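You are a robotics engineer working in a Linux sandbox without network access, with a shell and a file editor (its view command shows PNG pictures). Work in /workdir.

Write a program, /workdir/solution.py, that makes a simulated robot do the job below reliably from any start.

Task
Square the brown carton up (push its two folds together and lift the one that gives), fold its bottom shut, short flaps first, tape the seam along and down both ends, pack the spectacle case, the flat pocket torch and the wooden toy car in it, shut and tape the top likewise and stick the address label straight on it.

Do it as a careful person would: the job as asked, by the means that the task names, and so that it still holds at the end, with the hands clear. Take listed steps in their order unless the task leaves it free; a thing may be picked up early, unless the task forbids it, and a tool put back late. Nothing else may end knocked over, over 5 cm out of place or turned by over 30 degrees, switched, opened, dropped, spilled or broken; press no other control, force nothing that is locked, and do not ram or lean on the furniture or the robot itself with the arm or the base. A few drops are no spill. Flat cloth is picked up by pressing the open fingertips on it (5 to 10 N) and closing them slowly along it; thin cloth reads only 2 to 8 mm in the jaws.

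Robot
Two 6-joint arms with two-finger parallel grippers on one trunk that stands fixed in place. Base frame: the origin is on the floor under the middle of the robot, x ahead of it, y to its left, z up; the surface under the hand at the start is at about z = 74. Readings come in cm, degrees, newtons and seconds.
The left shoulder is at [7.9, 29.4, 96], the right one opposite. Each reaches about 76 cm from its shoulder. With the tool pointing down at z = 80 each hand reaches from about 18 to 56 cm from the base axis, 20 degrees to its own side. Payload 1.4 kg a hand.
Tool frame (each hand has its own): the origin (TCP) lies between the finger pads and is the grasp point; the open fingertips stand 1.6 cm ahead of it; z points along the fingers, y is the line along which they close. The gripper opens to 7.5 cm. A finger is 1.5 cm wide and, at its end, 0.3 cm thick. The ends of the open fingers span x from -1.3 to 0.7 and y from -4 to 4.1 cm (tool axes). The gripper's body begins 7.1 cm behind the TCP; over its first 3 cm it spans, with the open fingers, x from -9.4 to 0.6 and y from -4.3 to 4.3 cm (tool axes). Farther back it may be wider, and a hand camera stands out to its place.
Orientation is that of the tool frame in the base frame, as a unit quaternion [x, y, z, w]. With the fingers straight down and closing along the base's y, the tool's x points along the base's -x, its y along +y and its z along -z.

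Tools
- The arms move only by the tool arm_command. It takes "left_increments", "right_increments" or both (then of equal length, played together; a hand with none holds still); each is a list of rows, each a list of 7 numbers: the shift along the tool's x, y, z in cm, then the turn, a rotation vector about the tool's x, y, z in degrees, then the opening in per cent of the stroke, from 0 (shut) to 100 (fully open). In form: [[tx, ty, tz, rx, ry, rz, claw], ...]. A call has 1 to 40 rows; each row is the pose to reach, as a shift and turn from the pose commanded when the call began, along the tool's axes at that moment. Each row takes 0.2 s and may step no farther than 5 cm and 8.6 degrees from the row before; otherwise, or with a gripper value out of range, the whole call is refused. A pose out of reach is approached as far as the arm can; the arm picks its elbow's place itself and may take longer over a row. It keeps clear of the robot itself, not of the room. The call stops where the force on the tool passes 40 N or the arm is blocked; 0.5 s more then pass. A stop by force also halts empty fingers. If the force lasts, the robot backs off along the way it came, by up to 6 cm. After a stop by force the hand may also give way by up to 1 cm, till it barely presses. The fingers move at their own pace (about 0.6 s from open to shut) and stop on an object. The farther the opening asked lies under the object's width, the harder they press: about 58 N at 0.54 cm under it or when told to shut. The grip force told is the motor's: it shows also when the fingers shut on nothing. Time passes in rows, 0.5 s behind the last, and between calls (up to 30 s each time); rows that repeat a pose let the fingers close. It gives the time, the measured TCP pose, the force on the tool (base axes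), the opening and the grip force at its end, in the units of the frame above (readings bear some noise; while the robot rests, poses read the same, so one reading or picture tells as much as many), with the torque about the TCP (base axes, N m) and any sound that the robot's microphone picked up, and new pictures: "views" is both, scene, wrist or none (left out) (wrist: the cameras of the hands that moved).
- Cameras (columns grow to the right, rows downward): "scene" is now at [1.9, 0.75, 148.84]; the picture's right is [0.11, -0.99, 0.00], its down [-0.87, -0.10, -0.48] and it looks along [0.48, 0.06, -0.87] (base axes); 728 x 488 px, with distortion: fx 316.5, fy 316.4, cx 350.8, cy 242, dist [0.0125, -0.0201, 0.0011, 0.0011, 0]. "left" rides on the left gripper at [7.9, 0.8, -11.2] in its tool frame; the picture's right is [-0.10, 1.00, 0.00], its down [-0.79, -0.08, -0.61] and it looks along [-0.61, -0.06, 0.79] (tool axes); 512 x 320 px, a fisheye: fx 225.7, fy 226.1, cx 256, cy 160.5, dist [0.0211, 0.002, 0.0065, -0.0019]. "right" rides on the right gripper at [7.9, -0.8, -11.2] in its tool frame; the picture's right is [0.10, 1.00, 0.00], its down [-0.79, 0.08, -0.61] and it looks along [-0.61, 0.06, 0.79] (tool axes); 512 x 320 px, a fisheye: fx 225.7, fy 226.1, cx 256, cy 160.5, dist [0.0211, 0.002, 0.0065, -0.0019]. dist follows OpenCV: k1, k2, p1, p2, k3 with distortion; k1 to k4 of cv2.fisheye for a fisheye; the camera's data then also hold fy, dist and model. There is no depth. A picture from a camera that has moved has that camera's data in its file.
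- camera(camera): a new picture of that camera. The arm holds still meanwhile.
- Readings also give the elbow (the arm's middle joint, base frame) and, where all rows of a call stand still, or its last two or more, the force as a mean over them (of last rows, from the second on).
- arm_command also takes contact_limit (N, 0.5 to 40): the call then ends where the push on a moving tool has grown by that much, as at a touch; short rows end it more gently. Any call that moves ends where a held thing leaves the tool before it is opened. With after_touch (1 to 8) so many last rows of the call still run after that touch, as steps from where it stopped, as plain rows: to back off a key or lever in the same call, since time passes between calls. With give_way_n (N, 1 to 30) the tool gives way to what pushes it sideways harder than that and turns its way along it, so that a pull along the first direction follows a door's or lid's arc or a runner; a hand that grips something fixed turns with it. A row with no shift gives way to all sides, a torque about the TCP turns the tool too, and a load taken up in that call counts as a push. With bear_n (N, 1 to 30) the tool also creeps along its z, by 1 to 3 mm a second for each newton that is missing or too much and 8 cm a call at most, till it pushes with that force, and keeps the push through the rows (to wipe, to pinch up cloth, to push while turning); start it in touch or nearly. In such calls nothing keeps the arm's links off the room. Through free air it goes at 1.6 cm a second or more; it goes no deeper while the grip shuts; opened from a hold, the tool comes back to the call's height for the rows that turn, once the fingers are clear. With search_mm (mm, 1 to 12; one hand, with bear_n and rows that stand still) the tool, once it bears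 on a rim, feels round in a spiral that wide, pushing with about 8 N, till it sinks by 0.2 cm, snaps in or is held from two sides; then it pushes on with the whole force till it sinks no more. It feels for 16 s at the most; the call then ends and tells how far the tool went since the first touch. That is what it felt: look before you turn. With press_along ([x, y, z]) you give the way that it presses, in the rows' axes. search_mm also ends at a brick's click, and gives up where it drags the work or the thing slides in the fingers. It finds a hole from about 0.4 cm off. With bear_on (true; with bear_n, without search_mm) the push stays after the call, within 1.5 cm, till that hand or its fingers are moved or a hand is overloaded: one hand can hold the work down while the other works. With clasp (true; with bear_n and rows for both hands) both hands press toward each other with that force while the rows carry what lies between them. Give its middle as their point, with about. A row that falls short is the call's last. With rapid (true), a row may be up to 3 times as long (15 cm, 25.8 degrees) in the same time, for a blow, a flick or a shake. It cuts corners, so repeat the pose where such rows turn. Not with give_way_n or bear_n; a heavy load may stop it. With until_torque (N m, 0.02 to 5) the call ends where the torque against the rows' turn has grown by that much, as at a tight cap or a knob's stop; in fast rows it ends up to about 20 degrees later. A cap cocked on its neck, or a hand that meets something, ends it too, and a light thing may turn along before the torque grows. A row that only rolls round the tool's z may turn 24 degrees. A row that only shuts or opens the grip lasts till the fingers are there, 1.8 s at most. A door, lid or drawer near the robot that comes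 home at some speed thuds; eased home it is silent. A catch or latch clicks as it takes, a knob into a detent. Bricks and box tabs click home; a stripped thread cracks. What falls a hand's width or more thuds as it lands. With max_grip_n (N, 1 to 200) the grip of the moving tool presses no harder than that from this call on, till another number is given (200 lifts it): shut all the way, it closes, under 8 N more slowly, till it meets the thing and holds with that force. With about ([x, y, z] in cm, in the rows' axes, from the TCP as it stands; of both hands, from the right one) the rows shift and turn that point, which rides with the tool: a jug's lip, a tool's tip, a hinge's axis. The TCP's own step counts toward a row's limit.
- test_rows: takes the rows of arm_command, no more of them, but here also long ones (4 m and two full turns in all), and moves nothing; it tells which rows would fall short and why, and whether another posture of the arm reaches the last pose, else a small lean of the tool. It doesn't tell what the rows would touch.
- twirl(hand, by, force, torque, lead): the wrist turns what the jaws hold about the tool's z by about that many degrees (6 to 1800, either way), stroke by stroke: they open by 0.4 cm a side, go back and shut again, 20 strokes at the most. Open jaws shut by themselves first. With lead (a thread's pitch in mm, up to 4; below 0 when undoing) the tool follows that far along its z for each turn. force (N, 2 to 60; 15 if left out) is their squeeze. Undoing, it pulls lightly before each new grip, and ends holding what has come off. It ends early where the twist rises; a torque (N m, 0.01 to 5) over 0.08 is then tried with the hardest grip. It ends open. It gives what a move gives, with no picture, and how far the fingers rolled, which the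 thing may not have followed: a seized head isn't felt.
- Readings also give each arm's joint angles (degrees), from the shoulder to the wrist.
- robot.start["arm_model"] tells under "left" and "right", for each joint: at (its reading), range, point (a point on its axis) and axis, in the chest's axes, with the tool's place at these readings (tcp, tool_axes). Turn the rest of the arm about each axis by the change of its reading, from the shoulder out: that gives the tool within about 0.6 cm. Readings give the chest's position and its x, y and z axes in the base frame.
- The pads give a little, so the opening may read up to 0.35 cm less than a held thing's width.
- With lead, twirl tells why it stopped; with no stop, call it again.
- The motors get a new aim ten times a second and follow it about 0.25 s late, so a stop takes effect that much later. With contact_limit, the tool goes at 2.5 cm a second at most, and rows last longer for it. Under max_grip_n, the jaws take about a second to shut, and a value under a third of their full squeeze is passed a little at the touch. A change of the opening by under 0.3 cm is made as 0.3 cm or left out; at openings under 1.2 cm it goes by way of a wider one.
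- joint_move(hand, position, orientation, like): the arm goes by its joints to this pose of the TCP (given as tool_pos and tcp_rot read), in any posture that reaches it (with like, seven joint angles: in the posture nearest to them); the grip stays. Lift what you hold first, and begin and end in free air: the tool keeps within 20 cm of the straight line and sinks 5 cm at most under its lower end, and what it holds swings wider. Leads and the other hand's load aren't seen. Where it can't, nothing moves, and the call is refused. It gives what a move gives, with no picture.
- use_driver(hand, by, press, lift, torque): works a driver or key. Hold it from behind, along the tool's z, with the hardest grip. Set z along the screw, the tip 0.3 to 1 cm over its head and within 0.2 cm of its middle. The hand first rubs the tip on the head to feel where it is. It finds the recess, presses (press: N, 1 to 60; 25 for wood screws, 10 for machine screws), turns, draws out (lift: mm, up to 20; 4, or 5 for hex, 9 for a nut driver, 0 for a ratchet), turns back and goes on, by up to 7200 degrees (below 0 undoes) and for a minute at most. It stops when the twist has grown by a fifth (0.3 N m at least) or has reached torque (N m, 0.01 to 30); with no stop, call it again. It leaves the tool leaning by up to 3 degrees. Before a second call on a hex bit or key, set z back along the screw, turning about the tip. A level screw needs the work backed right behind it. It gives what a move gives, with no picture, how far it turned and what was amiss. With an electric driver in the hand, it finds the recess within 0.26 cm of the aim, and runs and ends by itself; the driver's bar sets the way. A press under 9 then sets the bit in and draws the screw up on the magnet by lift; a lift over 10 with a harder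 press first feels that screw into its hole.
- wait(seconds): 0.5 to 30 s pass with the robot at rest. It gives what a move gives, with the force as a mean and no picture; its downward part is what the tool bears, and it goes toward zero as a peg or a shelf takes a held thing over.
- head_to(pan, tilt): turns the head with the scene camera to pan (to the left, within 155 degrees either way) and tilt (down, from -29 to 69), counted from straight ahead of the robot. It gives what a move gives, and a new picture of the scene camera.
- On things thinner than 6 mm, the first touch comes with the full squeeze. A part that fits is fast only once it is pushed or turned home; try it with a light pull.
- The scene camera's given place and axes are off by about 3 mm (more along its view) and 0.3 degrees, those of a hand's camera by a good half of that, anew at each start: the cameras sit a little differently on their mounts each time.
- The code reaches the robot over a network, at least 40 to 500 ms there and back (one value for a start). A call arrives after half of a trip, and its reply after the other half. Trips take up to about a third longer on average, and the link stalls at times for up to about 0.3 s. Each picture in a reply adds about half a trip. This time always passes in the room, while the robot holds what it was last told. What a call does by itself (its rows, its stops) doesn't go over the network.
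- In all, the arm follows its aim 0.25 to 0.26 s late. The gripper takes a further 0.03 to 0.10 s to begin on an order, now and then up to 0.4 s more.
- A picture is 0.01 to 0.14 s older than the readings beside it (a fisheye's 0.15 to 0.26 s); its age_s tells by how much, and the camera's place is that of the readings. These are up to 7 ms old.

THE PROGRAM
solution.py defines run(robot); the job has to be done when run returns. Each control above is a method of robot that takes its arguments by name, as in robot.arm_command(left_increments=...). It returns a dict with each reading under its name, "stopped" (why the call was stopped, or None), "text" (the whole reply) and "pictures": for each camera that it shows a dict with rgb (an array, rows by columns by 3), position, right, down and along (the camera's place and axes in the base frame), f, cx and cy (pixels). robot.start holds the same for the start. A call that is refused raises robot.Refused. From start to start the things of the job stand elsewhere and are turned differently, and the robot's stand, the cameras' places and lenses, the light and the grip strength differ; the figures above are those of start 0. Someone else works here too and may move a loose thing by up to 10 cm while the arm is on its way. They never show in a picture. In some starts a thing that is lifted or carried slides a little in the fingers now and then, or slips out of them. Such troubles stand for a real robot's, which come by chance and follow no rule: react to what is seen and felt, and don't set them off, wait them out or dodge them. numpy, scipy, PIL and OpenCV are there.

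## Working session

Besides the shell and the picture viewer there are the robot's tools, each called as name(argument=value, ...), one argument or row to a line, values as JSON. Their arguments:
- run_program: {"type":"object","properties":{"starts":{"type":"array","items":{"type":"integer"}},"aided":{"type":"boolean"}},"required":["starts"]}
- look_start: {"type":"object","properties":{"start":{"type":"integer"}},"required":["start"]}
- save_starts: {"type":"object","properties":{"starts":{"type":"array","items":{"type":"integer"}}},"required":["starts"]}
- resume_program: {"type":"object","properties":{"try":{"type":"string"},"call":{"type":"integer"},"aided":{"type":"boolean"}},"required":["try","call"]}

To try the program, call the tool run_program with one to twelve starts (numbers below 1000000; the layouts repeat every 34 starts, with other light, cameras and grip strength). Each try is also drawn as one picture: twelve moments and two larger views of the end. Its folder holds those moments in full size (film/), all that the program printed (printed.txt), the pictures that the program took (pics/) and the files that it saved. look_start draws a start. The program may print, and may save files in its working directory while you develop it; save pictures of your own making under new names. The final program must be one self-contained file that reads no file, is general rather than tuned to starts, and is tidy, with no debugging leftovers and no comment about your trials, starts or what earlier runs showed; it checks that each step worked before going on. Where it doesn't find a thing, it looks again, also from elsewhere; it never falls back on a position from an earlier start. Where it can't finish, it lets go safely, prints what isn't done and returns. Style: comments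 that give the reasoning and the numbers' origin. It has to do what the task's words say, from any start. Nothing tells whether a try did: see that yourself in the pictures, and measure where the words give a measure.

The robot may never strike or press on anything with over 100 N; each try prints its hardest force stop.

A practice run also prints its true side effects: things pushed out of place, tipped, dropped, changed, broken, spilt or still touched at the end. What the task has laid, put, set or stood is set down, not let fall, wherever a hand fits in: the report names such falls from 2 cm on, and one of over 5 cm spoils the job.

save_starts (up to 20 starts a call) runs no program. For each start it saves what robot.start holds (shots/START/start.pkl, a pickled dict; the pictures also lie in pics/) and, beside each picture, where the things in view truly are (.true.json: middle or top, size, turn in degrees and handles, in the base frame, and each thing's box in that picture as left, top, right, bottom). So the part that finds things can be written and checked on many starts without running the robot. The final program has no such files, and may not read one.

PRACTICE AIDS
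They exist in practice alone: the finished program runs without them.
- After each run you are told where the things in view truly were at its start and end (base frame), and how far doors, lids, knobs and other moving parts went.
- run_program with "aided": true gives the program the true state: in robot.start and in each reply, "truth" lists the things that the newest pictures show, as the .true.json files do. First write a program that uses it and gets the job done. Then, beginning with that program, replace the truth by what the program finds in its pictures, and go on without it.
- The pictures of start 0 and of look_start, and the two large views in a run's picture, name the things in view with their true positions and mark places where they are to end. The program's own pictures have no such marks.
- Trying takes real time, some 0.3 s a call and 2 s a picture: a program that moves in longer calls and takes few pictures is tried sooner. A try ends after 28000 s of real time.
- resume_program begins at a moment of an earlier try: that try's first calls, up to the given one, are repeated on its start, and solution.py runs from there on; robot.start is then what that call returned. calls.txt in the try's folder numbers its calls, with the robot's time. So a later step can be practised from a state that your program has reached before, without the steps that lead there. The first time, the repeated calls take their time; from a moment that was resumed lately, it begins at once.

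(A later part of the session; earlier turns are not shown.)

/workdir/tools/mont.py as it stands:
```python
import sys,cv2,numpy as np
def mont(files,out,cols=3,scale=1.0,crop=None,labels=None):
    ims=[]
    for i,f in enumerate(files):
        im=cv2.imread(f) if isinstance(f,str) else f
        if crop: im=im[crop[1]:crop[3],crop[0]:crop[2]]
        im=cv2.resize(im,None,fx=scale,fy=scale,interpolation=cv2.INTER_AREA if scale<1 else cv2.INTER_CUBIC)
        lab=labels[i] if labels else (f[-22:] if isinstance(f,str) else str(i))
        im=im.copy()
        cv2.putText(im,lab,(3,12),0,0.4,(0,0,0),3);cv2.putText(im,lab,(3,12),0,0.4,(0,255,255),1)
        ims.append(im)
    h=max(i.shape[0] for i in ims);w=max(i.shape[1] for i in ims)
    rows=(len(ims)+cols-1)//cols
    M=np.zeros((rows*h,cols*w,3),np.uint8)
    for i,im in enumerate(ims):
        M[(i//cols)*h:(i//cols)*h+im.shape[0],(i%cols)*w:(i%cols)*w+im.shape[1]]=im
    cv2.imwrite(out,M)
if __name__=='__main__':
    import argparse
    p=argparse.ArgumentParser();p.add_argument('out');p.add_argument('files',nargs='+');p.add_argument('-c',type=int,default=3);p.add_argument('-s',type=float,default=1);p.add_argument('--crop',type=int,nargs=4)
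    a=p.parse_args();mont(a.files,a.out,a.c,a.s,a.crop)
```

```bash
cd /workdir && sed -n 330,500p src/steps4.py; cat tools/lg.py tools/tr.py
```

```text
    def way(along, *slope):
        return [pointing(seam.top + along * seam.way + 6 * carton.across, *slope)] * len(run)

    def cost(along, pitch, azimuth, roll):
        return 0.003 * abs(roll) + 0.05 * abs(along - 3) + 0.06 * (42 - pitch)

    return feasible(job.choose("left", way, [(0, 3, 5, 7), (20, 27, 35, 42), range(-120, -59, 10), (0, -45, 45, -90, 90)], cost,
                               opening=0, skip=["carton"], work=[carton.blocks()] * len(run), mates=mates),
                    "hold the carton for the tape")


def begin_strip(job, seam):
    """Up the right end and along half of the seam.

    The head cannot see that end. This tells whether it sounded right there: tape rips where a strip begins and as it
    is laid, and it snaps where a strip ends.
    """
    go = partial(seam.go, job)
    job.travel("right", seam.hand(-10, ROLLER + 2.5, 4), 0.6)
    seam.centre(job, seam.roller(job)[1])
    go((-END - 4, ROLLER + 2, 0), (-END - 6, -1, 4), (-END - 6, -TAIL, 8), step=1.5)
    since, middle = len(job.heard), seam.line
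    # The wrist gives 1.4 cm a newton along the seam, so a push finds the wall wherever it exactly is.
    wall = go((-END, -TAIL, 8, 3), step=1, hold=2)[0]
    for push, aside in ((4.5, 0), (6, 0), (6, -0.8), (6, 0.8), (7, 0)):
        seam.line = middle + aside
        wall = go((wall, -TAIL, 8, push), hold=2)[0]
        go((wall, -TAIL + 1.8, 8, push), hold=1)
        whole = "rip" in job.heard[since:]
        if TRACE: print("   wall", len(LOG) - 1, push, aside, whole)
        if whole:
            break
        go((wall, -TAIL + 1.8, 8, 0), (wall, -TAIL, 8, 0), step=1)
    since = len(job.heard)
    go((wall, -2, 8, push))
    for height in np.arange(-1.6, 5.5, 0.4):
        if go((wall, height, 8, 4))[0] > wall + 1.5:
            break
    else:
        raise Stopped("the roller does not get over the carton's edge")
    # The strip ends if the roller goes on for more than about 3 cm round the edge without pressing.
    level = go((wall + 1.8, height, 8, 0, 5), hold=2)[1]
    level = go((wall + 4, level, 6, 0, 5))[1]
    seam.centre(job, ROLLER)
    level = go((-4, level, -3, 0, 5))[1]
    whole = whole and "snap" not in job.heard[since:]
    level = go((1, level, -10, 0, 5))[1]
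    # The gun lies up to 3 cm farther forward or back in the fingers than meant, which shows in the top's height.
    seam.grip = pose((ROLLER - level) * X) @ seam.grip
    job.load["right"] = filled(gun_blocks(inv(seam.grip)))
    return whole


def shift_hold(job, seam, lean):
    """Half the seam holds the flaps, so the left hand can make way."""
    pin = pin_plan(job, seam, lean).way[0]
    job.move("left", shifted(job.at("left"), 2 * Z + 2 * seam.way), shifted(job.at("left"), 5 * Z + 6 * seam.way))
    job.opening["left"] = 0
    job.travel("left", shifted(pin, 3 * Z))
    job.press("left", pin, -15 * Z)


def round_the_edge(job, seam, lean):
    """Rolls on till the roller sinks. Gives its reading along the seam there, and the one for the top's height."""
    go, level = partial(seam.go, job), ROLLER
    # The wrist's play changes with the lean, so the gun takes the lean for the end wall while it still feels the top.
    for along, tilt in ((4, -24), (6, -38), (7.5, lean), (8.7, lean)):
        level = go((along, level, tilt, 0, 5))[1]
    for along in np.arange(END - 3, END + 4.5, 0.8):
        end, height = go((along, level, lean, 0, 5.5), step=0.4)
        if height < level - 1.1:
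            return end, level - ROLLER
    raise Stopped("the roller does not get to the carton's edge")


def end_strip(job, seam, lean):
    """Along the rest of the seam and down the left end, where the blade cuts the tape as the gun is tilted up."""
    go = partial(seam.go, job)
    seam.centre(job, ROLLER)
    end, under = round_the_edge(job, seam, lean)
    seam.line = middle = seam.line - WALL_SWERVE
    # A roller that came back less than 1.2 cm under the top would ride up on the edge again. If it does, it comes lower.
    under -= max(0, go((end + 0.3, under - 1.2, lean))[1] - under + 1.2)
    end = go((end, under - 1.2, lean), (end - 2.5, under - 1.2, lean, -3), hold=2)[0]
    for push, aside in ((4, 0), (6, 0), (6, -0.9), (6, 0.9)):
        seam.line = middle + aside
        if go((end, under - 1.1, lean, -push - 0.5), hold=2)[1] > under + 0.5:
            if TRACE: print("   rides up", len(LOG) - 1)
            under -= 0.8
            go((end, under + 2, lean, 0, 4), (end + 1.5, under + 2, lean, 0, 4), (end + 1.5, under - 1.2, lean), hold=1)
            go((end, under - 1.2, lean, -3), hold=2)
        since = len(job.heard)
        go((end, under - TAIL + 0.2, lean, -push))
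        if TRACE: print("   end", len(LOG) - 1, push, aside, job.heard[since:])
        if "rip" in job.heard[since:] or aside > 0:
            break
        go((end, under - TAIL, lean), (end, under - 1.1, lean), step=1)
    since = len(job.heard)
    for tilt in range(lean + 8, lean + 27, 6):
        go((end, under - TAIL + 0.2, tilt, -3.5))
        if "snap" in job.heard[since:]:
            break
    go((end + 6, under - TAIL, tilt), (end + 6, 6, tilt / 2), step=1.5)


def draw_tape(job):
    """Lays one strip. On the left end the gun leans as far back as the wrist allows, which keeps the blade off the wall."""
    seam = Seam(job.carton)
    whole = begin_strip(job, seam)
    stages = [(8, ROLLER), (END, -1), (END, -TAIL)]
    lean = next((a for a in (-52, -49, -46) if all(solve("right", seam.hand(*s, a, -2.5))[1] > 3 for s in stages)), -44)
    shift_hold(job, seam, lean)
    end_strip(job, seam, lean)
    return whole


def tape_shows(job):
    """Whether the head sees tape on every centimetre of the seam and of the first 3 cm down the left end."""
    carton, sight = job.carton, job.look()
    top = carton.middle + (HEIGHT / 2 + CARD) * Z
    spots = [top + along * carton.seam for along in range(-10, 11)]
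    spots += [top - (LENGTH / 2 + CARD) * carton.seam - down * Z for down in (0, 1, 2, 3)]
    px = sight.project([[p + aside * carton.across for aside in (-1, 0, 1)] for p in spots]).round().astype(int)
    return bool(sight.mask("tape")[px[..., 1], px[..., 0]].any(1).all())


@again_if_missed
@again_if_lost
def tape_once(job, name):
    """If the roller goes astray, the gun has slid in the fingers, and the next try takes it afresh."""
    def grip(gun):
        if room_for_taping_grip(job, gun) < -1:
            raise Missed("cannot reach the tape gun")
        return TAPING_GRIP

    ready_gun(job)
    slide_to(job, taping_place(job), 2.2, 4)
    take_gun(job, grip)
    carton, since = job.carton, len(job.heard)
    try:
        press_long_flaps(job)
        if differ(job.carton.T, carton.T, 3.5, 7):
            raise Failed("the carton has been pushed away")
        whole = draw_tape(job)
    except Failed as trouble:
        if TRACE: print("   taping:", trouble)
        if job.heard[since:].count("rip") < 5:
            job.put_carton(job.carton.but(upper=carton.upper))
        if isinstance(trouble, Slipped):
            raise
        whole = False
        along, height, _ = Seam(carton).roller(job)
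        if room(job.body("right"), job.blocks["carton"]) < 3:
            job.move("right", shifted(job.at("right"), 5 * Z + (-2 if along > 0 > height else 3) * carton.seam), step=1.5)
    if room(job.body("left"), job.blocks["carton"]) < 3:
        job.move("left", shifted(drawn_back(job.at("left"), 1.5), 4 * Z), step=1.2)
    if not whole:
        job.park("left")
    set_down(job, "right")
    return whole


def tape_seam(job):
    """Tapes the folded end while the left hand holds it shut, and goes over it again if the strip has a gap."""
    for _ in range(4):
        whole = tape_once(job, "tape gun")
        job.park("left")
        see_again(job)
        if whole and tape_shows(job):
            return
    raise Failed("the tape does not cover the seam")
# ./py tools/lg.py RUN [i j]: tips, tool z, commands and forces of a run's log
import sys,pickle,glob,numpy as np
exec(open('/workdir/src/geo.py').read()); TIP=vec(-0.3,0,1.6); np.set_printoptions(precision=1,suppress=True,linewidth=200)
L=pickle.load(open((glob.glob(f'/workdir/runs/{sys.argv[1]}*')[0] if '_start' not in sys.argv[1] else f'/workdir/runs/{sys.argv[1]}')+'/log.pkl','rb'))
a,b=(int(sys.argv[2]),int(sys.argv[3])) if len(sys.argv)>3 else (0,len(L))
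for i in range(a,min(b+1,len(L))):
    r=L[i]
    for h in HANDS:
        if h+'_cmd' in r:
            T=pose(r[h+'_tool_pos'],Rot.from_quat(r[h+'_tcp_rot']).as_matrix()); C=r[h+'_cmd']; z=T[:3,2]
            print(i,f"t{r['t']:.0f}",h[0],'tip',apply(T,TIP),'lag',apply(T,TIP)-apply(C,TIP),'az %.0f p %.0f'%(bearing(z),90-acos(-z[2])),'y',T[:3,1],'F',np.round(r[h+'_ft_force']),'w',r[h+'_grip_width'],r.get('tag',''))
# ./py tools/tr.py RUN [i j]: carton truth at each scene picture
import sys,pickle,glob
L=pickle.load(open((glob.glob(f'/workdir/runs/{sys.argv[1]}*')[0] if '_start' not in sys.argv[1] else f'/workdir/runs/{sys.argv[1]}')+'/log.pkl','rb'))
a,b=(int(sys.argv[2]),int(sys.argv[3])) if len(sys.argv)>3 else (0,len(L))
for i in range(a,min(b+1,len(L))):
    t={x['name'].replace('brown carton ',''):x for x in L[i].get('truth') or []}
    c=t.get('brown carton'); g=lambda k:round(t[k]['now']) if k in t else '-'
    if len(sys.argv)>4:
        for n in sys.argv[4:]:
            for k,x in t.items():
                if n in k: print(i,k,x.get('centre'),x.get('yaw'),x.get('tilt'))
    elif c and 'left_cmd' not in L[i] and 'right_cmd' not in L[i]: print(i,c.get('centre'),c.get('yaw'),c.get('tilt'),'walls',*[g(k+' wall') for k in('left','back','right')],'bot',*[g(k+' bottom flap') for k in('left','right','front','back')],'top',*[g(k+' top flap') for k in('left','right','front','back')],L[i].get('tag',''))
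```

```bash
cd /workdir && ./py tools/tr.py 084_start150 196 260; ./py tools/lg.py 084_start150 207 224; grep -A12 "== slide_to" runs/084_start150/printed.txt | head -0; ls runs/084_start150/pics | sed -n '1,400p' | awk -F_ '{print $1}' | uniq | tr '\n' ' ' | cut -c1-600
```

```text
196 [36.8, -28.4, 87.1] -59.0 90 walls 88 92 88 bot 90 90 90 48 top -1 0 1 1 
199 [37.3, -28.2, 87.1] -58.0 90 walls 88 92 88 bot 88 88 52 48 top -1 0 1 1 finish_long_flap
203 [37.3, -28.2, 87.1] -58.0 90 walls 88 92 88 bot 88 88 52 48 top -1 0 1 1 
209 [37.8, -23.9, 87.1] -49.0 90 walls 90 90 90 bot 87 87 50 48 top -1 0 0 1 slide_to
211 [37.8, -23.9, 87.1] -49.0 90 walls 90 90 - bot 87 87 50 48 top -1 0 0 1 
219 [37.8, -23.9, 87.1] -49.0 90 walls 90 90 - bot 87 87 50 48 top -1 - 0 1 
223 [39.5, -22.1, 87.1] -48.0 90 walls 90 90 - bot 87 87 37 49 top -1 0 -7 2 
224 [39.5, -22.1, 87.1] -48.0 90 walls 90 90 - bot 87 87 37 49 top -1 0 -7 2 
225 [40.1, -21.8, 87.1] -45.0 90 walls 90 90 - bot 87 87 28 49 top -1 0 -1 1 
228 [39.3, -17.1, 90.0] -35.0 89 walls 90 90 - bot 87 - 23 49 top -1 - -1 1 
231 [37.0, -17.1, 87.1] -26.0 90 walls 90 90 - bot 87 87 38 49 top -1 0 0 1 
234 [37.0, -17.1, 87.1] -26.0 90 walls 90 90 - bot 87 - 38 49 top -1 - 0 1 
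235 [37.0, -17.1, 87.1] -26.0 90 walls 90 90 - bot 87 87 38 49 top -1 - 0 1 
239 [37.4, -14.9, 87.2] -28.0 89 walls 90 90 - bot 87 87 36 49 top -1 0 -8 5 
240 [37.4, -14.9, 87.2] -28.0 89 walls 90 90 - bot 87 87 36 49 top -1 0 -8 5 
241 [38.1, -14.0, 87.1] -24.0 90 walls 90 90 - bot 87 87 27 49 top -1 0 -1 1 
244 [35.6, -10.3, 90.1] -13.0 87 walls 90 90 - bot 87 87 25 49 top -1 - -1 1 
247 [28.6, -10.6, 86.5] 2.0 91 walls 90 90 - bot 87 - 38 49 top -1 - 0 1 
250 [28.5, -10.6, 86.5] 1.0 91 walls 90 90 90 bot 87 87 38 49 top -1 - 0 1 
253 [28.5, -10.6, 86.5] 1.0 91 walls 90 90 90 bot 87 87 38 49 top -1 - 0 1 
257 [28.2, -10.4, 86.4] 0.0 90 walls 90 90 90 bot 87 87 44 49 top -1 - 0 - 
258 [28.2, -10.4, 86.4] 0.0 90 walls 90 90 90 bot 87 87 44 49 top -1 - 0 - 
259 [28.2, -10.4, 86.4] 0.0 90 walls 90 90 90 bot 87 87 44 49 top -1 - 0 - press_long_flaps
207 t447 l tip [ 36.1 -10.8  87.1] lag [ 0.  -0.2  0. ] az -53 p 14 y [0.8 0.5 0.3] F [ 1. -0. -1.] w 0.0 
207 t447 r tip [ 52.  -28.4  86.8] lag [ 0.1 -0.1 -0.3] az 63 p 14 y [0.2 0.2 1. ] F [-2.  1.  1.] w 0.0 
208 t449 l tip [34.2 -8.6 89.1] lag [ 0.2 -0.2  0. ] az -53 p 14 y [0.8 0.5 0.3] F [ 1. -1. -1.] w 0.0 
208 t449 r tip [ 53.9 -30.6  89. ] lag [-0.1 -0.  -0.1] az 64 p 13 y [0.2 0.1 1. ] F [-2.  3.  1.] w 0.0 
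210 t455 r tip [ 44.3 -65.9  79.7] lag [0.  0.  0.2] az 20 p 70 y [ 0.3 -0.9  0. ] F [ 0. -1.  1.] w 7.5 
212 t456 r tip [ 45.4 -65.5  79.3] lag [-0.2  0.1  0. ] az 21 p 70 y [ 0.3 -0.9 -0. ] F [-2.  2.  1.] w 7.5 
213 t457 r tip [ 45.7 -65.7  79.5] lag [-0.  -0.1  0. ] az 19 p 70 y [ 0.3 -0.9  0. ] F [-2.  2.  0.] w 7.5 
214 t458 r tip [ 45.5 -65.4  75.1] lag [-0.1  0.1  0.1] az 20 p 70 y [ 0.3 -0.9 -0. ] F [ 1. -0.  1.] w 7.5 
215 t460 r tip [ 45.5 -65.4  75. ] lag [-0.   0.1  0. ] az 20 p 70 y [ 0.3 -0.9 -0. ] F [-0. -1.  2.] w 2.18 
216 t461 r tip [ 44.6 -65.5  79.2] lag [-0.9 -0.  -1.2] az 22 p 73 y [ 0.3 -0.9 -0. ] F [ 0.  0. -5.] w 2.18 
217 t464 l tip [ 39.  -13.7 106. ] lag [ 0.1 -0.2  0. ] az -49 p 35 y [0.8 0.7 0. ] F [-2.  3. -1.] w 7.47 
218 t465 l tip [ 38.9 -13.4 100. ] lag [0.1 0.1 0. ] az -49 p 35 y [0.8 0.7 0. ] F [ 1. -2.  0.] w 7.47 
220 t466 l tip [ 38.8 -13.5  99.9] lag [-0.   0.2 -0.1] az -49 p 35 y [0.8 0.7 0. ] F [-1.  2. -1.] w 7.47 
221 t470 l tip [ 38.3 -13.6  91.2] lag [ 2.5 -4.   4.7] az -50 p 36 y [ 0.8  0.7 -0. ] F [-0.  0. 15.] w 7.49 
222 t472 l tip [ 38.  -14.2  91.6] lag [ 1.8 -4.1  4.4] az -52 p 35 y [ 0.8  0.7 -0.1] F [-0. -2. 10.] w 3.55 
000 004 007 024 068 073 082 084 087 101 104 113 116 121 124 133 137 142 146 149 153 160 174 186 192 195 198 206 218 223 227 233 235 243 247 248 252 255 258 259 263 264 268 271 274 277 281 282 283 295 296 297 298 299 300 301 302 303 304 305 306 307 308 309 310 311 312 313 314 315 316 317 318 319 321 333 334 
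```

```bash
cd /workdir && cat tools/presses.py | head -20; awk '/== stand_up/{f=1} f' runs/084_start144/printed.txt | cut -c1-190 | grep -v "^ *$" | head -100
```

```text
# the right hand's press on each long flap: height over level, force, the flap's true angle
import sys,pickle,glob,numpy as np
from scipy.spatial.transform import Rotation as R
for run in sys.argv[1:]:
  for d in sorted(glob.glob(f'/workdir/runs/{run}_start*')):
    try: L=pickle.load(open(d+'/log.pkl','rb'))
    except Exception: continue
    out=[]
    for i,l in enumerate(L):
        if l.get('tag')=='finish_long_flap':
            for j in range(i-1,i-10,-1):
                m=L[j]
                if 'right_cmd' in m and 'right_cmd' not in L[j+1] and 'left_cmd' not in L[j+1] and 'left_tool_pos' in L[j+1] and j+3<=i:
                    m=L[j+1]; tip=np.array(m['right_tool_pos'])+R.from_quat(m['right_tcp_rot']).apply([-.3,0,1.6])
                    t={x['name'].replace('brown carton ',''):x for x in m.get('truth') or []}
                    fl=[round(t[k]['now']) for k in t if k.startswith(('front','back')) and 'flap' in k and t[k]['now']>15 and t[k]['centre'][2]>82]
                    out.append('%.1f F%.0f %s'%(tip[2]-(92.4 if tip[2]>89 else 84.8),m['right_ft_force'][2],fl)); break
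    print(d.split('/')[-1],' | '.join(out))
== stand_up #76 t150 cpu12
   seen [ 49.8 -19.6  87.4] -57 31 moved [ 4.  -2.9] err [2.7 0.6 0.1] -4 true shear [47.1] tilt 85
   seen [ 49.9 -16.3  87. ] -59 67 moved [ 3.5 -1.3] err [ 3.9 -0.3 -0.9] -6 true shear [61.1] tilt 81
   seen [ 49.3 -15.   87. ] -54 67 moved [-0.6  1.3] err [ 2.4  0.2 -0.5] -7 true shear [61.4] tilt 82
   carton not seen
Trouble: lost sight of the carton
   at #91  ['form_carton:3041', 'set_square:2105', 'take_long_flap:1951', 'grasp_flap:1824', 'arrive:1818', 'still_there:1794', 'see_again:1788']
   seen [ 43.1 -11.8  87. ] -47 54 moved [-6.2  3.2] err [ 0.   0.7 -0. ] 0 true shear [] tilt 90
== take_stock #97 t192 cpu19
== stand_up #97 t192 cpu19
   seen [ 43.2 -11.8  87. ] -47 54 moved [ 0.1 -0. ] err [ 0.2  0.7 -0. ] 0 true shear [] tilt 90
   seen [ 43.2 -11.8  87. ] -47 54 moved [-0.  0.] err [ 0.1  0.7 -0. ] 0 true shear [55.6] tilt 90
   seen [ 45.1 -11.7  87. ] -33 53 moved [1.9 0. ] err [-0.1  0.6 -0. ] 0 true shear [54.9] tilt 90
  plan -0.2 take a long flap (8, -45, -1) l work7/ball19@4=0.1
   seen [ 45.1 -11.8  87. ] -33 53 moved [ 0. -0.] err [-0.2  0.6 -0. ] 0 true shear [54.9] tilt 90
   seen [ 45.8 -10.9  88.1] -40 47 moved [0.7 0.9] err [-0.6  2.5  1.1] -8 true shear [53.9] tilt 95
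   seen [ 44.9 -16.2  87. ] -52 43 moved [-0.8  0.9] err [ 0.2  1.1 -0.2] -4 true shear [44.3] tilt 90
  plan -2.8 take a long flap (8, 15, 1) r q3=91@4=-0.6
   seen [ 45.3 -16.4  87. ] -49 43 moved [ 0.4 -0.2] err [ 0.5  0.6 -0.2] -1 true shear [44.5] tilt 90
  !! margin 120 right -2.4 [ -9.  49. -57.  90. -12.  49.] lead_by_flaps
#120 t235 l [46.4 -9.3 98.5] e [ 0.5  0.  -0.1] 2 F [ 5. -6. -1.] w 0.27  right hand out of reach, approached as far as the arm can: row 30 (row 30: joint 4 at its end (1 is at the shoulder)
#120 t235 r [ 54.8 -37.2  99. ] e [3.8 0.5 0.7] 11 F [-13.   4.  -1.] w 0.3  right hand out of reach, approached as far as the arm can: row 30 (row 30: joint 4 at its end (1 is at the should
#126 t254 r [ 45.7 -33.4 103.3] e [-1.3 -0.1 -0.6] 7 F [ 2. -1.  1.] w 3.46  right hand out of reach, approached as far as the arm can: row 3 (row 3: joint 4 at its end (1 is at the shoulder
   seen [ 45.7 -22.3  87. ] -57 92 moved [-1.3  0.5] err [ 0.4  0.1 -0. ] -1 true shear [90.7] tilt 90
== set_square #128 t262 cpu23
Trouble: the right hand has met something on its way
   at #130  ['shut_end:2387', 'ready_gun:1477', 'move_gun:1449', 'take_gun:1424', 'take:1279', 'travel:696']
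   seen [ 45.8 -22.3  87. ] -57 92 moved [ 0. -0.] err [ 0.5  0.  -0. ] -1 true shear [] tilt 90
== take_stock #135 t275 cpu24
== moved tape gun #156 t305 cpu25
   seen [ 45.8 -22.3  87. ] -57 92 moved [-0. -0.] err [ 0.5  0.1 -0. ] -1 true shear [90.7] tilt 90
== bend_short_flap #166 t333 cpu26
   seen [ 45.4 -22.4  87. ] -52 92 moved [-0.4 -0. ] err [ 0.7 -0.  -0. ] 0 true shear [89.7] tilt 90
   seen [ 45.5 -22.4  87. ] -52 92 moved [ 0.1 -0. ] err [ 0.7 -0.  -0. ] 0 true shear [89.7] tilt 90
== iron_short_flap #173 t358 cpu27
   seen [ 45.8 -23.2  87. ] -52 90 moved [ 0.4 -0.9] err [ 0.4  0.2 -0. ] -1 true shear [89.2] tilt 90
   seen [ 45.7 -23.2  87. ] -51 90 moved [-0.   0.1] err [ 0.4  0.2 -0. ] 0 true shear [89.2] tilt 90
== bend_short_flap #184 t388 cpu28
   seen [ 46.3 -23.6  87. ] -51 90 moved [ 0.5 -0.4] err [ 0.6 -0.1 -0. ] 0 true shear [87.6] tilt 90
   seen [ 46.2 -23.6  87. ] -51 90 moved [-0.1 -0. ] err [ 0.6 -0.2 -0. ] 0 true shear [87.6] tilt 90
== iron_short_flap #191 t416 cpu29
   seen [ 45.4 -22.3  87. ] -52 90 moved [-0.9  1.3] err [ 0.6 -0.1 -0. ] 0 true shear [87.6] tilt 90
   seen [ 45.4 -22.4  87. ] -52 90 moved [ 0.1 -0. ] err [ 0.6 -0.1 -0. ] 0 true shear [87.6] tilt 90
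   seen [ 45.4 -22.2  87. ] -52 90 moved [-0.   0.1] err [ 0.5  0.  -0. ] 0 true shear [88.4] tilt 90
   seen [ 46.3 -21.9  87. ] -56 90 moved [-0.7  0.9] err [ 0.2  0.5 -0.2] -1 true shear [91.7] tilt 90
== spread_near_flap #209 t453 cpu30
   seen [ 47.6 -21.1  87. ] -56 90 moved [1.3 0.9] err [ 0.3  0.3 -0. ] 0 true shear [90.4] tilt 90
  plan -2.6 hold the short flaps (8, 20, 3) r work10/ball36@3=-2.0
== hold_short_flaps #214 t470 cpu31
   seen [ 47.2 -23.7  87. ] -59 90 moved [ 0.2 -0.8] err [ 1.1 -0.2 -0.5] -1 true shear [88.0] tilt 90
   seen [ 44.3 -23.7  87. ] -64 90 moved [-2.9 -0. ] err [ 0.5  0.4 -0. ] 0 true shear [90.8] tilt 90
   seen [ 41.2 -23.9  87. ] -75 90 moved [-3.1 -0.2] err [ 0.6  0.1 -0. ] 0 true shear [90.1] tilt 90
   astray -2.6 lever -1.2
== finish_long_flap #241 t529 cpu32
   seen [ 41.2 -23.9  87. ] -75 90 moved [-0.  0.] err [ 0.6  0.2 -0. ] 0 true shear [90.1] tilt 90
   seen [ 41.2 -23.9  87. ] -74 90 moved [0. 0.] err [ 0.5  0.1 -0. ] 0 true shear [89.6] tilt 90
   seen [ 47.3 -23.7  87. ] -58 90 moved [ 0.3 -0.8] err [ 0.5  0.  -0.5] 0 true shear [89.1] tilt 92
== spread_near_flap #257 t556 cpu33
   seen [ 47.8 -23.5  87. ] -58 90 moved [0.5 0.2] err [ 0.6 -0.1 -0.2] 0 true shear [87.9] tilt 90
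== hold_short_flaps #263 t575 cpu34
   seen [ 47.2 -23.7  87. ] -60 90 moved [ 0.2 -0.8] err [ 1.1 -0.1 -0.5] -1 true shear [87.6] tilt 90
   seen [ 44.5 -20.2  87. ] -54 90 moved [-2.6  3.4] err [ 0.5  0.2 -0. ] 0 true shear [87.6] tilt 90
   seen [ 44.7 -20.2  87. ] -54 90 moved [ 0.2 -0. ] err [ 0.6  0.1 -0.2] 0 true shear [87.6] tilt 90
   astray -0.6 lever 5.7
== finish_long_flap #286 t627 cpu36
== slide_to #286 t627 cpu36
   seen [ 43.  -19.6  87. ] -49 90 moved [-1.7  0.6] err [ 0.7 -0.1 -0. ] 0 true shear [87.6] tilt 90
   seen [ 43.  -19.7  87. ] -49 90 moved [ 0.  -0.1] err [ 0.8 -0.2 -0. ] 0 true shear [87.6] tilt 90
   seen [ 44. -19.  87.] -50 90 moved [0.9 0.7] err [ 0.8 -0.1 -0.2] 0 true shear [87.6] tilt 90
   seen [ 51.5 -21.3  87. ] -55 90 moved [4.5 1.5] err [ 0.2 -0.8 -3.2] -5 true shear [89.6] tilt 102
   seen [ 51.3 -18.2  87. ] -52 90 moved [-0.2  3.1] err [ 0.5  0.2 -0. ] -1 true shear [87.6] tilt 90
   seen [ 52.7 -18.1  87. ] -51 90 moved [1.4 0.2] err [ 0.3  0.3 -0. ] 0 true shear [90.4] tilt 90
   astray 1.6 lever 3.4
== finish_long_flap #316 t683 cpu38
== shut_end #317 t691 cpu39
   seen [ 52.7 -18.   87. ] -52 90 moved [0. 0.] err [ 0.3  0.4 -0. ] -1 true shear [90.4] tilt 90
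   clasp 2.5 lacking 2.7 nearer 0.0 give 0.21
   clasp 2.5 lacking 0.1 nearer 0.5 give 0.21
   seen [ 45.  -19.5  87. ] -49 90 moved [1. 0.] err [ 0.4  0.3 -0. ] 0 true shear [90.0] tilt 90
== slide_to #326 t715 cpu40
   seen [ 44.8 -19.3  87. ] -50 90 moved [-0.3  0.1] err [ 0.3  0.3 -0. ] 0 true shear [90.1] tilt 90
   seen [ 45.6 -18.9  87. ] -50 90 moved [0.6 0.6] err [ 0.3  0.4 -0. ] 0 true shear [90.1] tilt 90
   dark 24 44 jut 35 153
   seen [ 43.6 -19.1  87. ] -47 90 moved [-2.  -0.2] err [ 0.4  0.3 -0. ] 0 true shear [89.9] tilt 90
   seen [ 43.5 -19.   87. ] -47 90 moved [-0.1  0.1] err [ 0.4  0.3 -0. ] 0 true shear [89.9] tilt 90
   seen [ 40.4 -19.6  87. ] -53 90 moved [-3.2 -0.6] err [ 1.4 -0.5 -0.2] -1 true shear [87.5] tilt 88
   dark 66 327 jut 58 152
   gape 0.13
== press_long_flaps #354 t764 cpu42
   taping: the carton has been pushed away
   carton not seen
Trouble: lost sight of the carton
   at #369  ['tape_seam:2621', 'see_again:1788']
   carton not seen
Trouble: lost sight of the carton
   at #375  ['take_stock:3081', 'see_again:1788']
   carton not seen
Trouble: lost sight of the carton
   at #381  ['take_stock:3081', 'see_again:1788']
   carton not seen
```

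```bash
cd /workdir && ./py tools/tr.py 084_start144 215 376 | cut -c1-110; ./py tools/lg.py 084_start144 292 316 | cut -c1-130
```

```text
221 [39.1, -27.7, 87.6] -58.0 90 walls 88 92 88 bot 87 89 -18 63 top -1 - 3 1 
222 [39.1, -27.7, 87.6] -58.0 90 walls 88 92 88 bot 87 89 -18 64 top -1 - 3 1 
235 [36.4, -27.7, 87.1] -64.0 90 walls 91 89 91 bot 88 87 -18 57 top -1 1 - -3 
238 [34.5, -27.3, 87.1] -69.0 90 walls 91 89 91 bot 88 87 -18 57 top -1 1 - -4 
241 [32.7, -26.2, 87.1] -75.0 90 walls 90 90 90 bot 87 86 -18 42 top -1 - 2 -2 finish_long_flap
244 [32.7, -26.2, 87.1] -75.0 90 walls 90 90 90 bot 86 86 -18 42 top -1 - 2 -2 
247 [32.8, -26.2, 87.1] -74.0 90 walls 90 90 90 bot 86 87 -14 41 top -1 - 1 -2 
251 [39.9, -28.0, 87.6] -58.0 92 walls 89 91 89 bot 84 87 -16 35 top -1 1 1 - 
258 [40.3, -27.8, 87.2] -58.0 90 walls 88 92 88 bot 84 88 -16 42 top -1 - -1 2 
261 [40.5, -26.8, 88.6] -55.0 95 walls 88 92 88 bot 60 86 -16 4 top -1 - 0 0 
272 [39.0, -27.6, 87.5] -59.0 90 walls 88 92 88 bot 88 89 -17 76 top -1 - 5 1 
273 [38.9, -27.6, 87.6] -59.0 90 walls 88 92 88 bot 88 89 -17 76 top -1 - 5 1 
281 [37.4, -25.2, 87.1] -54.0 90 walls 88 92 88 bot 92 90 -17 82 top -1 1 - 1 
283 [37.4, -25.2, 87.1] -54.0 90 walls 88 92 88 bot 92 90 -17 83 top -1 1 - 1 
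286 [37.5, -25.1, 87.2] -54.0 90 walls 88 92 88 bot 88 89 -17 69 top -1 - 1 1 slide_to
289 [36.1, -24.9, 87.1] -49.0 90 walls 88 92 88 bot 85 89 -17 47 top -1 - 2 0 
292 [36.1, -24.9, 87.1] -49.0 90 walls 88 92 88 bot 85 89 -17 47 top -1 - 2 0 
295 [36.9, -24.1, 87.2] -50.0 90 walls 88 92 88 bot 85 89 -19 47 top -1 - 1 0 
304 [44.6, -25.2, 90.3] -50.0 102 walls 90 90 90 bot 88 88 62 43 top -1 - 1 10 
310 [44.4, -23.5, 87.1] -51.0 90 walls 88 92 88 bot 89 89 76 43 top -1 1 0 - 
313 [45.5, -23.4, 87.1] -53.0 90 walls 90 90 90 bot 90 90 90 43 top -1 1 -3 - 
316 [46.0, -23.5, 87.1] -51.0 90 walls 90 90 90 bot 87 88 52 43 top -1 - -1 2 finish_long_flap
320 [46.0, -23.5, 87.1] -51.0 90 walls 90 90 90 bot 87 88 52 43 top -1 1 - 2 
326 [38.4, -25.1, 87.1] -49.0 90 walls 90 90 90 bot 87 87 50 43 top -1 1 - -1 slide_to
327 [38.1, -24.9, 87.1] -50.0 90 walls 90 90 - bot 87 87 50 43 top -1 - 2 -1 
329 [38.1, -24.9, 87.1] -50.0 90 walls 90 90 - bot 87 87 50 43 top -1 - 2 -1 
337 [38.2, -24.9, 87.1] -50.0 90 walls 90 90 - bot 87 87 53 43 top -1 - 1 0 
341 [39.0, -24.5, 87.1] -50.0 90 walls 90 90 - bot 88 88 68 68 top -1 - 1 6 
342 [39.0, -24.5, 87.1] -50.0 90 walls 90 90 - bot 88 88 68 68 top -1 - 1 6 
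345 [37.2, -24.9, 87.1] -47.0 90 walls 90 90 - bot 87 87 52 44 top -1 - 0 0 
348 [37.2, -24.9, 87.1] -47.0 90 walls 90 90 - bot 87 87 52 44 top -1 - 0 0 
352 [32.5, -24.1, 87.2] -52.0 88 walls 88 92 - bot 141 89 52 59 top 1 - 1 1 
353 [32.5, -24.1, 87.2] -52.0 88 walls 88 92 - bot 141 89 52 59 top 1 - 1 1 
354 [32.5, -24.1, 87.2] -52.0 88 walls 88 92 - bot 141 89 52 59 top 1 - 1 1 press_long_flaps
356 [55.3, 15.7, 94.1] 21.0 125 walls 88 92 - bot 89 88 52 40 top 1 - -1 2 
364 [52.0, 27.8, 93.9] -16.0 180 walls 88 - - bot 89 - - - top 1 - - - 
365 [52.0, 27.8, 93.9] -16.0 180 walls 88 - - bot 89 - - - top 1 - - - 
366 [52.0, 27.8, 93.9] -16.0 180 walls 88 - - bot 89 - - - top 1 - - - 
367 [52.0, 27.8, 93.9] -16.0 180 walls 88 - - bot 89 - - - top 1 - - - 
368 [52.0, 27.8, 93.9] -16.0 180 walls 88 - - bot 89 - - - top 1 - - - 
369 [52.0, 27.8, 93.9] -16.0 180 walls 88 - - bot 89 - - - top 1 - - - 
370 [52.0, 27.8, 93.9] -16.0 180 walls 88 - - bot 89 - - - top 1 - - - 
371 [52.0, 27.8, 93.9] -16.0 180 walls 88 - - bot 89 - - - top 1 - - - 
372 [52.0, 27.8, 93.9] -16.0 180 walls 88 - - bot 89 - - - top 1 - - - 
373 [52.0, 27.8, 93.9] -16.0 180 walls 88 - - bot 89 - - - top 1 - - - 
374 [52.0, 27.8, 93.9] -16.0 180 walls 88 - - bot 89 - - - top 1 - - - 
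375 [52.0, 27.8, 93.9] -16.0 180 walls 88 - - bot 89 - - - top 1 - - - 
376 [52.0, 27.8, 93.9] -16.0 180 walls 88 - - bot 89 - - - top 1 - - - 
293 t638 l tip [ 30.6 -20.8  98.4] lag [0.1 0.  0.2] az -49 p 0 y [0.7 0.6 0.3] F [-0.  0.  1.] w 7.45 
294 t639 l tip [ 30.6 -20.8  98.2] lag [ 0.  0. -0.] az -49 p 0 y [0.7 0.6 0.3] F [-0.  1.  1.] w 0.27 
296 t641 l tip [ 33.7 -23.   98.4] lag [0.2 0.3 0.1] az -55 p -0 y [0.8 0.6 0.3] F [-2.  3. -0.] w 0.27 
297 t646 l tip [ 40.6 -18.7  99. ] lag [-0.1 -0.2  2.1] az -56 p -3 y [ 0.5  0.3 -0.9] F [-0. -0.  5.] w 0.27 
298 t647 l tip [ 40.7 -18.5  98.6] lag [-0.2 -0.2  2.1] az -57 p -3 y [ 0.4  0.2 -0.9] F [-0. -2.  4.] w 0.27 
299 t648 l tip [ 41.  -18.3  98.3] lag [-0.1 -0.2  2.2] az -57 p -3 y [ 0.4  0.2 -0.9] F [-1.  0.  5.] w 0.27 
300 t649 l tip [ 41.2 -18.3  98. ] lag [-0.2 -0.3  2.3] az -57 p -3 y [ 0.3  0.1 -0.9] F [-2. -0.  6.] w 0.27 
301 t650 l tip [ 41.8 -17.9  98. ] lag [ 0.2 -0.   2.7] az -56 p -4 y [ 0.3  0.1 -1. ] F [-4.  4. 11.] w 0.27 
302 t650 l tip [ 42.3 -17.5  98.3] lag [0.5 0.2 3.5] az -55 p -6 y [ 0.3  0.1 -1. ] F [-4.  4. 12.] w 0.27 
303 t651 l tip [ 41.9 -17.9  98.3] lag [ 0.3 -0.   3.1] az -56 p -5 y [ 0.3  0.1 -1. ] F [1. 0. 5.] w 0.27 
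305 t656 r tip [ 51.4 -25.9  99.7] lag [-0.2  0.2  0.6] az 0 p 64 y [0. 1. 0.] F [-3. -1. -2.] w 0.0 
306 t658 r tip [ 51.3 -26.4  96.7] lag [-0.4  0.   0.9] az 0 p 65 y [-0.  1. -0.] F [ 1. -0. 10.] w 0.0 
307 t659 r tip [ 51.2 -26.4  96.5] lag [-0.5 -0.   1. ] az -0 p 65 y [-0.  1. -0.] F [-2. -1. 15.] w 0.0 
308 t661 l tip [ 41.8 -17.9  96.8] lag [0.4 0.1 1.1] az -55 p -1 y [ 0.2  0.2 -1. ] F [ 4. -6.  3.] w 1.56 
308 t661 r tip [ 52.  -26.2  95. ] lag [0.3 0.2 1.9] az 2 p 63 y [-0.  1.  0.] F [-3.  1. 21.] w 0.0 
309 t663 l tip [ 38.4 -13.6  95.8] lag [ 0.  -0.2  0.1] az -56 p 13 y [ 0.1  0.3 -0.9] F [ 2. -2. -2.] w 1.56 
311 t664 r tip [ 52.6 -25.3  94. ] lag [-0.6  0.1  0.9] az 2 p 66 y [-0.  1.  0.] F [-5. -0.  7.] w 0.0 
312 t666 r tip [ 52.6 -25.3  93.1] lag [0.8 0.2 2.4] az 3 p 65 y [-0.  1.  0.] F [-5. -0. 25.] w 0.0 
314 t678 r tip [ 52.7 -25.5  99.2] lag [-0.3 -0.   0.5] az -0 p 65 y [-0.  1. -0.] F [-3. -0. -1.] w 0.0 
315 t683 r tip [  9.4 -54.7 102.4] lag [-0.  -0.3  0.1] az -80 p 80 y [1.  0.1 0. ] F [ 1. -2.  1.] w 0.0 
```

```bash
cd /workdir && ./py tools/lg.py 084_start144 334 356 | cut -c1-130; cat tools/pic.py | head -30; ./py tools/pic.py 084_start144 337 341 348 352 -c 2 -s 1 -z 1
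```

```text
334 t732 r tip [ 46.4 -62.9  79.7] lag [-0.4 -0.4 -0.4] az 28 p 73 y [ 0.5 -0.9  0. ] F [ 2. -2. -4.] w 2.17 
335 t735 l tip [ 40.4 -14.3 105.9] lag [-0.  -0.1 -0. ] az -49 p 35 y [0.8 0.6 0. ] F [-2.  2. -1.] w 7.49 
336 t736 l tip [ 40.5 -14.3 100. ] lag [-0.  -0.2  0.1] az -50 p 35 y [0.8 0.6 0. ] F [ 0. -2.  1.] w 7.49 
338 t738 l tip [ 40.4 -14.2 100. ] lag [-0.  -0.3  0.1] az -50 p 35 y [ 0.8  0.6 -0. ] F [ 2. -2.  1.] w 7.49 
339 t742 l tip [ 41.8 -14.5  93.7] lag [ 4.6 -4.8  7.5] az -48 p 30 y [0.8 0.7 0. ] F [-1.  1. 20.] w 7.49 
340 t744 l tip [ 42.2 -14.6  94.7] lag [ 4.5 -4.3  7.8] az -48 p 29 y [0.8 0.6 0.1] F [-1.  3. 24.] w 3.88 
343 t750 l tip [ 42.8 -14.1  95. ] lag [ 5.1 -3.9  8.1] az -46 p 29 y [0.8 0.6 0.1] F [-6.  7. 26.] w 2.93 
344 t754 l tip [ 40.5 -14.2  99.8] lag [ 0.1 -0.1 -0.1] az -49 p 35 y [0.8 0.7 0. ] F [ 0. -1.  0.] w 2.28 
346 t755 l tip [ 38.9 -14.  105.8] lag [ 0.1 -0.  -0.2] az -48 p 35 y [0.7 0.7 0. ] F [-1.  2. -1.] w 7.49 
347 t757 l tip [ 38.9 -13.9 100.2] lag [0.1 0.  0.3] az -47 p 35 y [0.7 0.7 0. ] F [1. 0. 0.] w 7.49 
349 t758 l tip [ 38.9 -14.  100. ] lag [ 0.2 -0.   0.3] az -47 p 35 y [0.7 0.7 0. ] F [ 1. -0.  2.] w 7.49 
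350 t762 l tip [ 37.4 -12.3  89.4] lag [ 1.9 -2.5  3.2] az -47 p 42 y [ 0.7  0.7 -0. ] F [ 0.  1. 13.] w 7.49 
351 t764 l tip [ 37.7 -12.3  89.5] lag [ 1.7 -2.   2.6] az -47 p 41 y [0.7 0.7 0. ] F [-2.  1. 12.] w 7.14 
355 t767 l tip [ 36.9 -11.2  94.1] lag [-0.   0.3 -0.4] az -46 p 43 y [0.7 0.7 0. ] F [-1.  2. -2.] w 4.9 
# ./py tools/pic.py RUN_startN i j ... [-c cols] [-s scale] [-z 1 = no crop]: pictures of these log entries -> /tmp/m.png
import sys,glob,os,cv2
sys.path.insert(0,'/workdir/tools')
from mont import mont
a=sys.argv[1:]; opt={}
for k in('-c','-s','-z'):
    if k in a: i=a.index(k); opt[k]=float(a[i+1]); del a[i:i+2]
files=[];labs=[]
for w in a:
    if 'start' in w:
        d='/workdir/runs/'+w; run=w
        pics=sorted(glob.glob(d+'/pics/*.png'),key=lambda f:int(os.path.basename(f).split('_')[0])); pics=[p for p in pics if not os.path.basename(p).startswith('000')]
        idx=[int(l.split()[0]) for l in open(d+'/calls.txt') if l.split()[-1] in('camera','head_to')][-len(pics):]
        if os.path.exists(d+'/offset'): idx=[i-int(open(d+'/offset').read()) for i in idx]
        continue
    k=min(range(len(idx)),key=lambda k:abs(idx[k]-int(w))); im=cv2.imread(pics[k])
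    if not opt.get('-z'): im=im[30:330,230:550] if 'scene' in pics[k] else im[10:310,96:416]
    files.append(im); labs.append(f'{run} #{idx[k]}')
mont(files,'/tmp/m.png',int(opt.get('-c',3)),opt.get('-s',1.6),None,labs)
```

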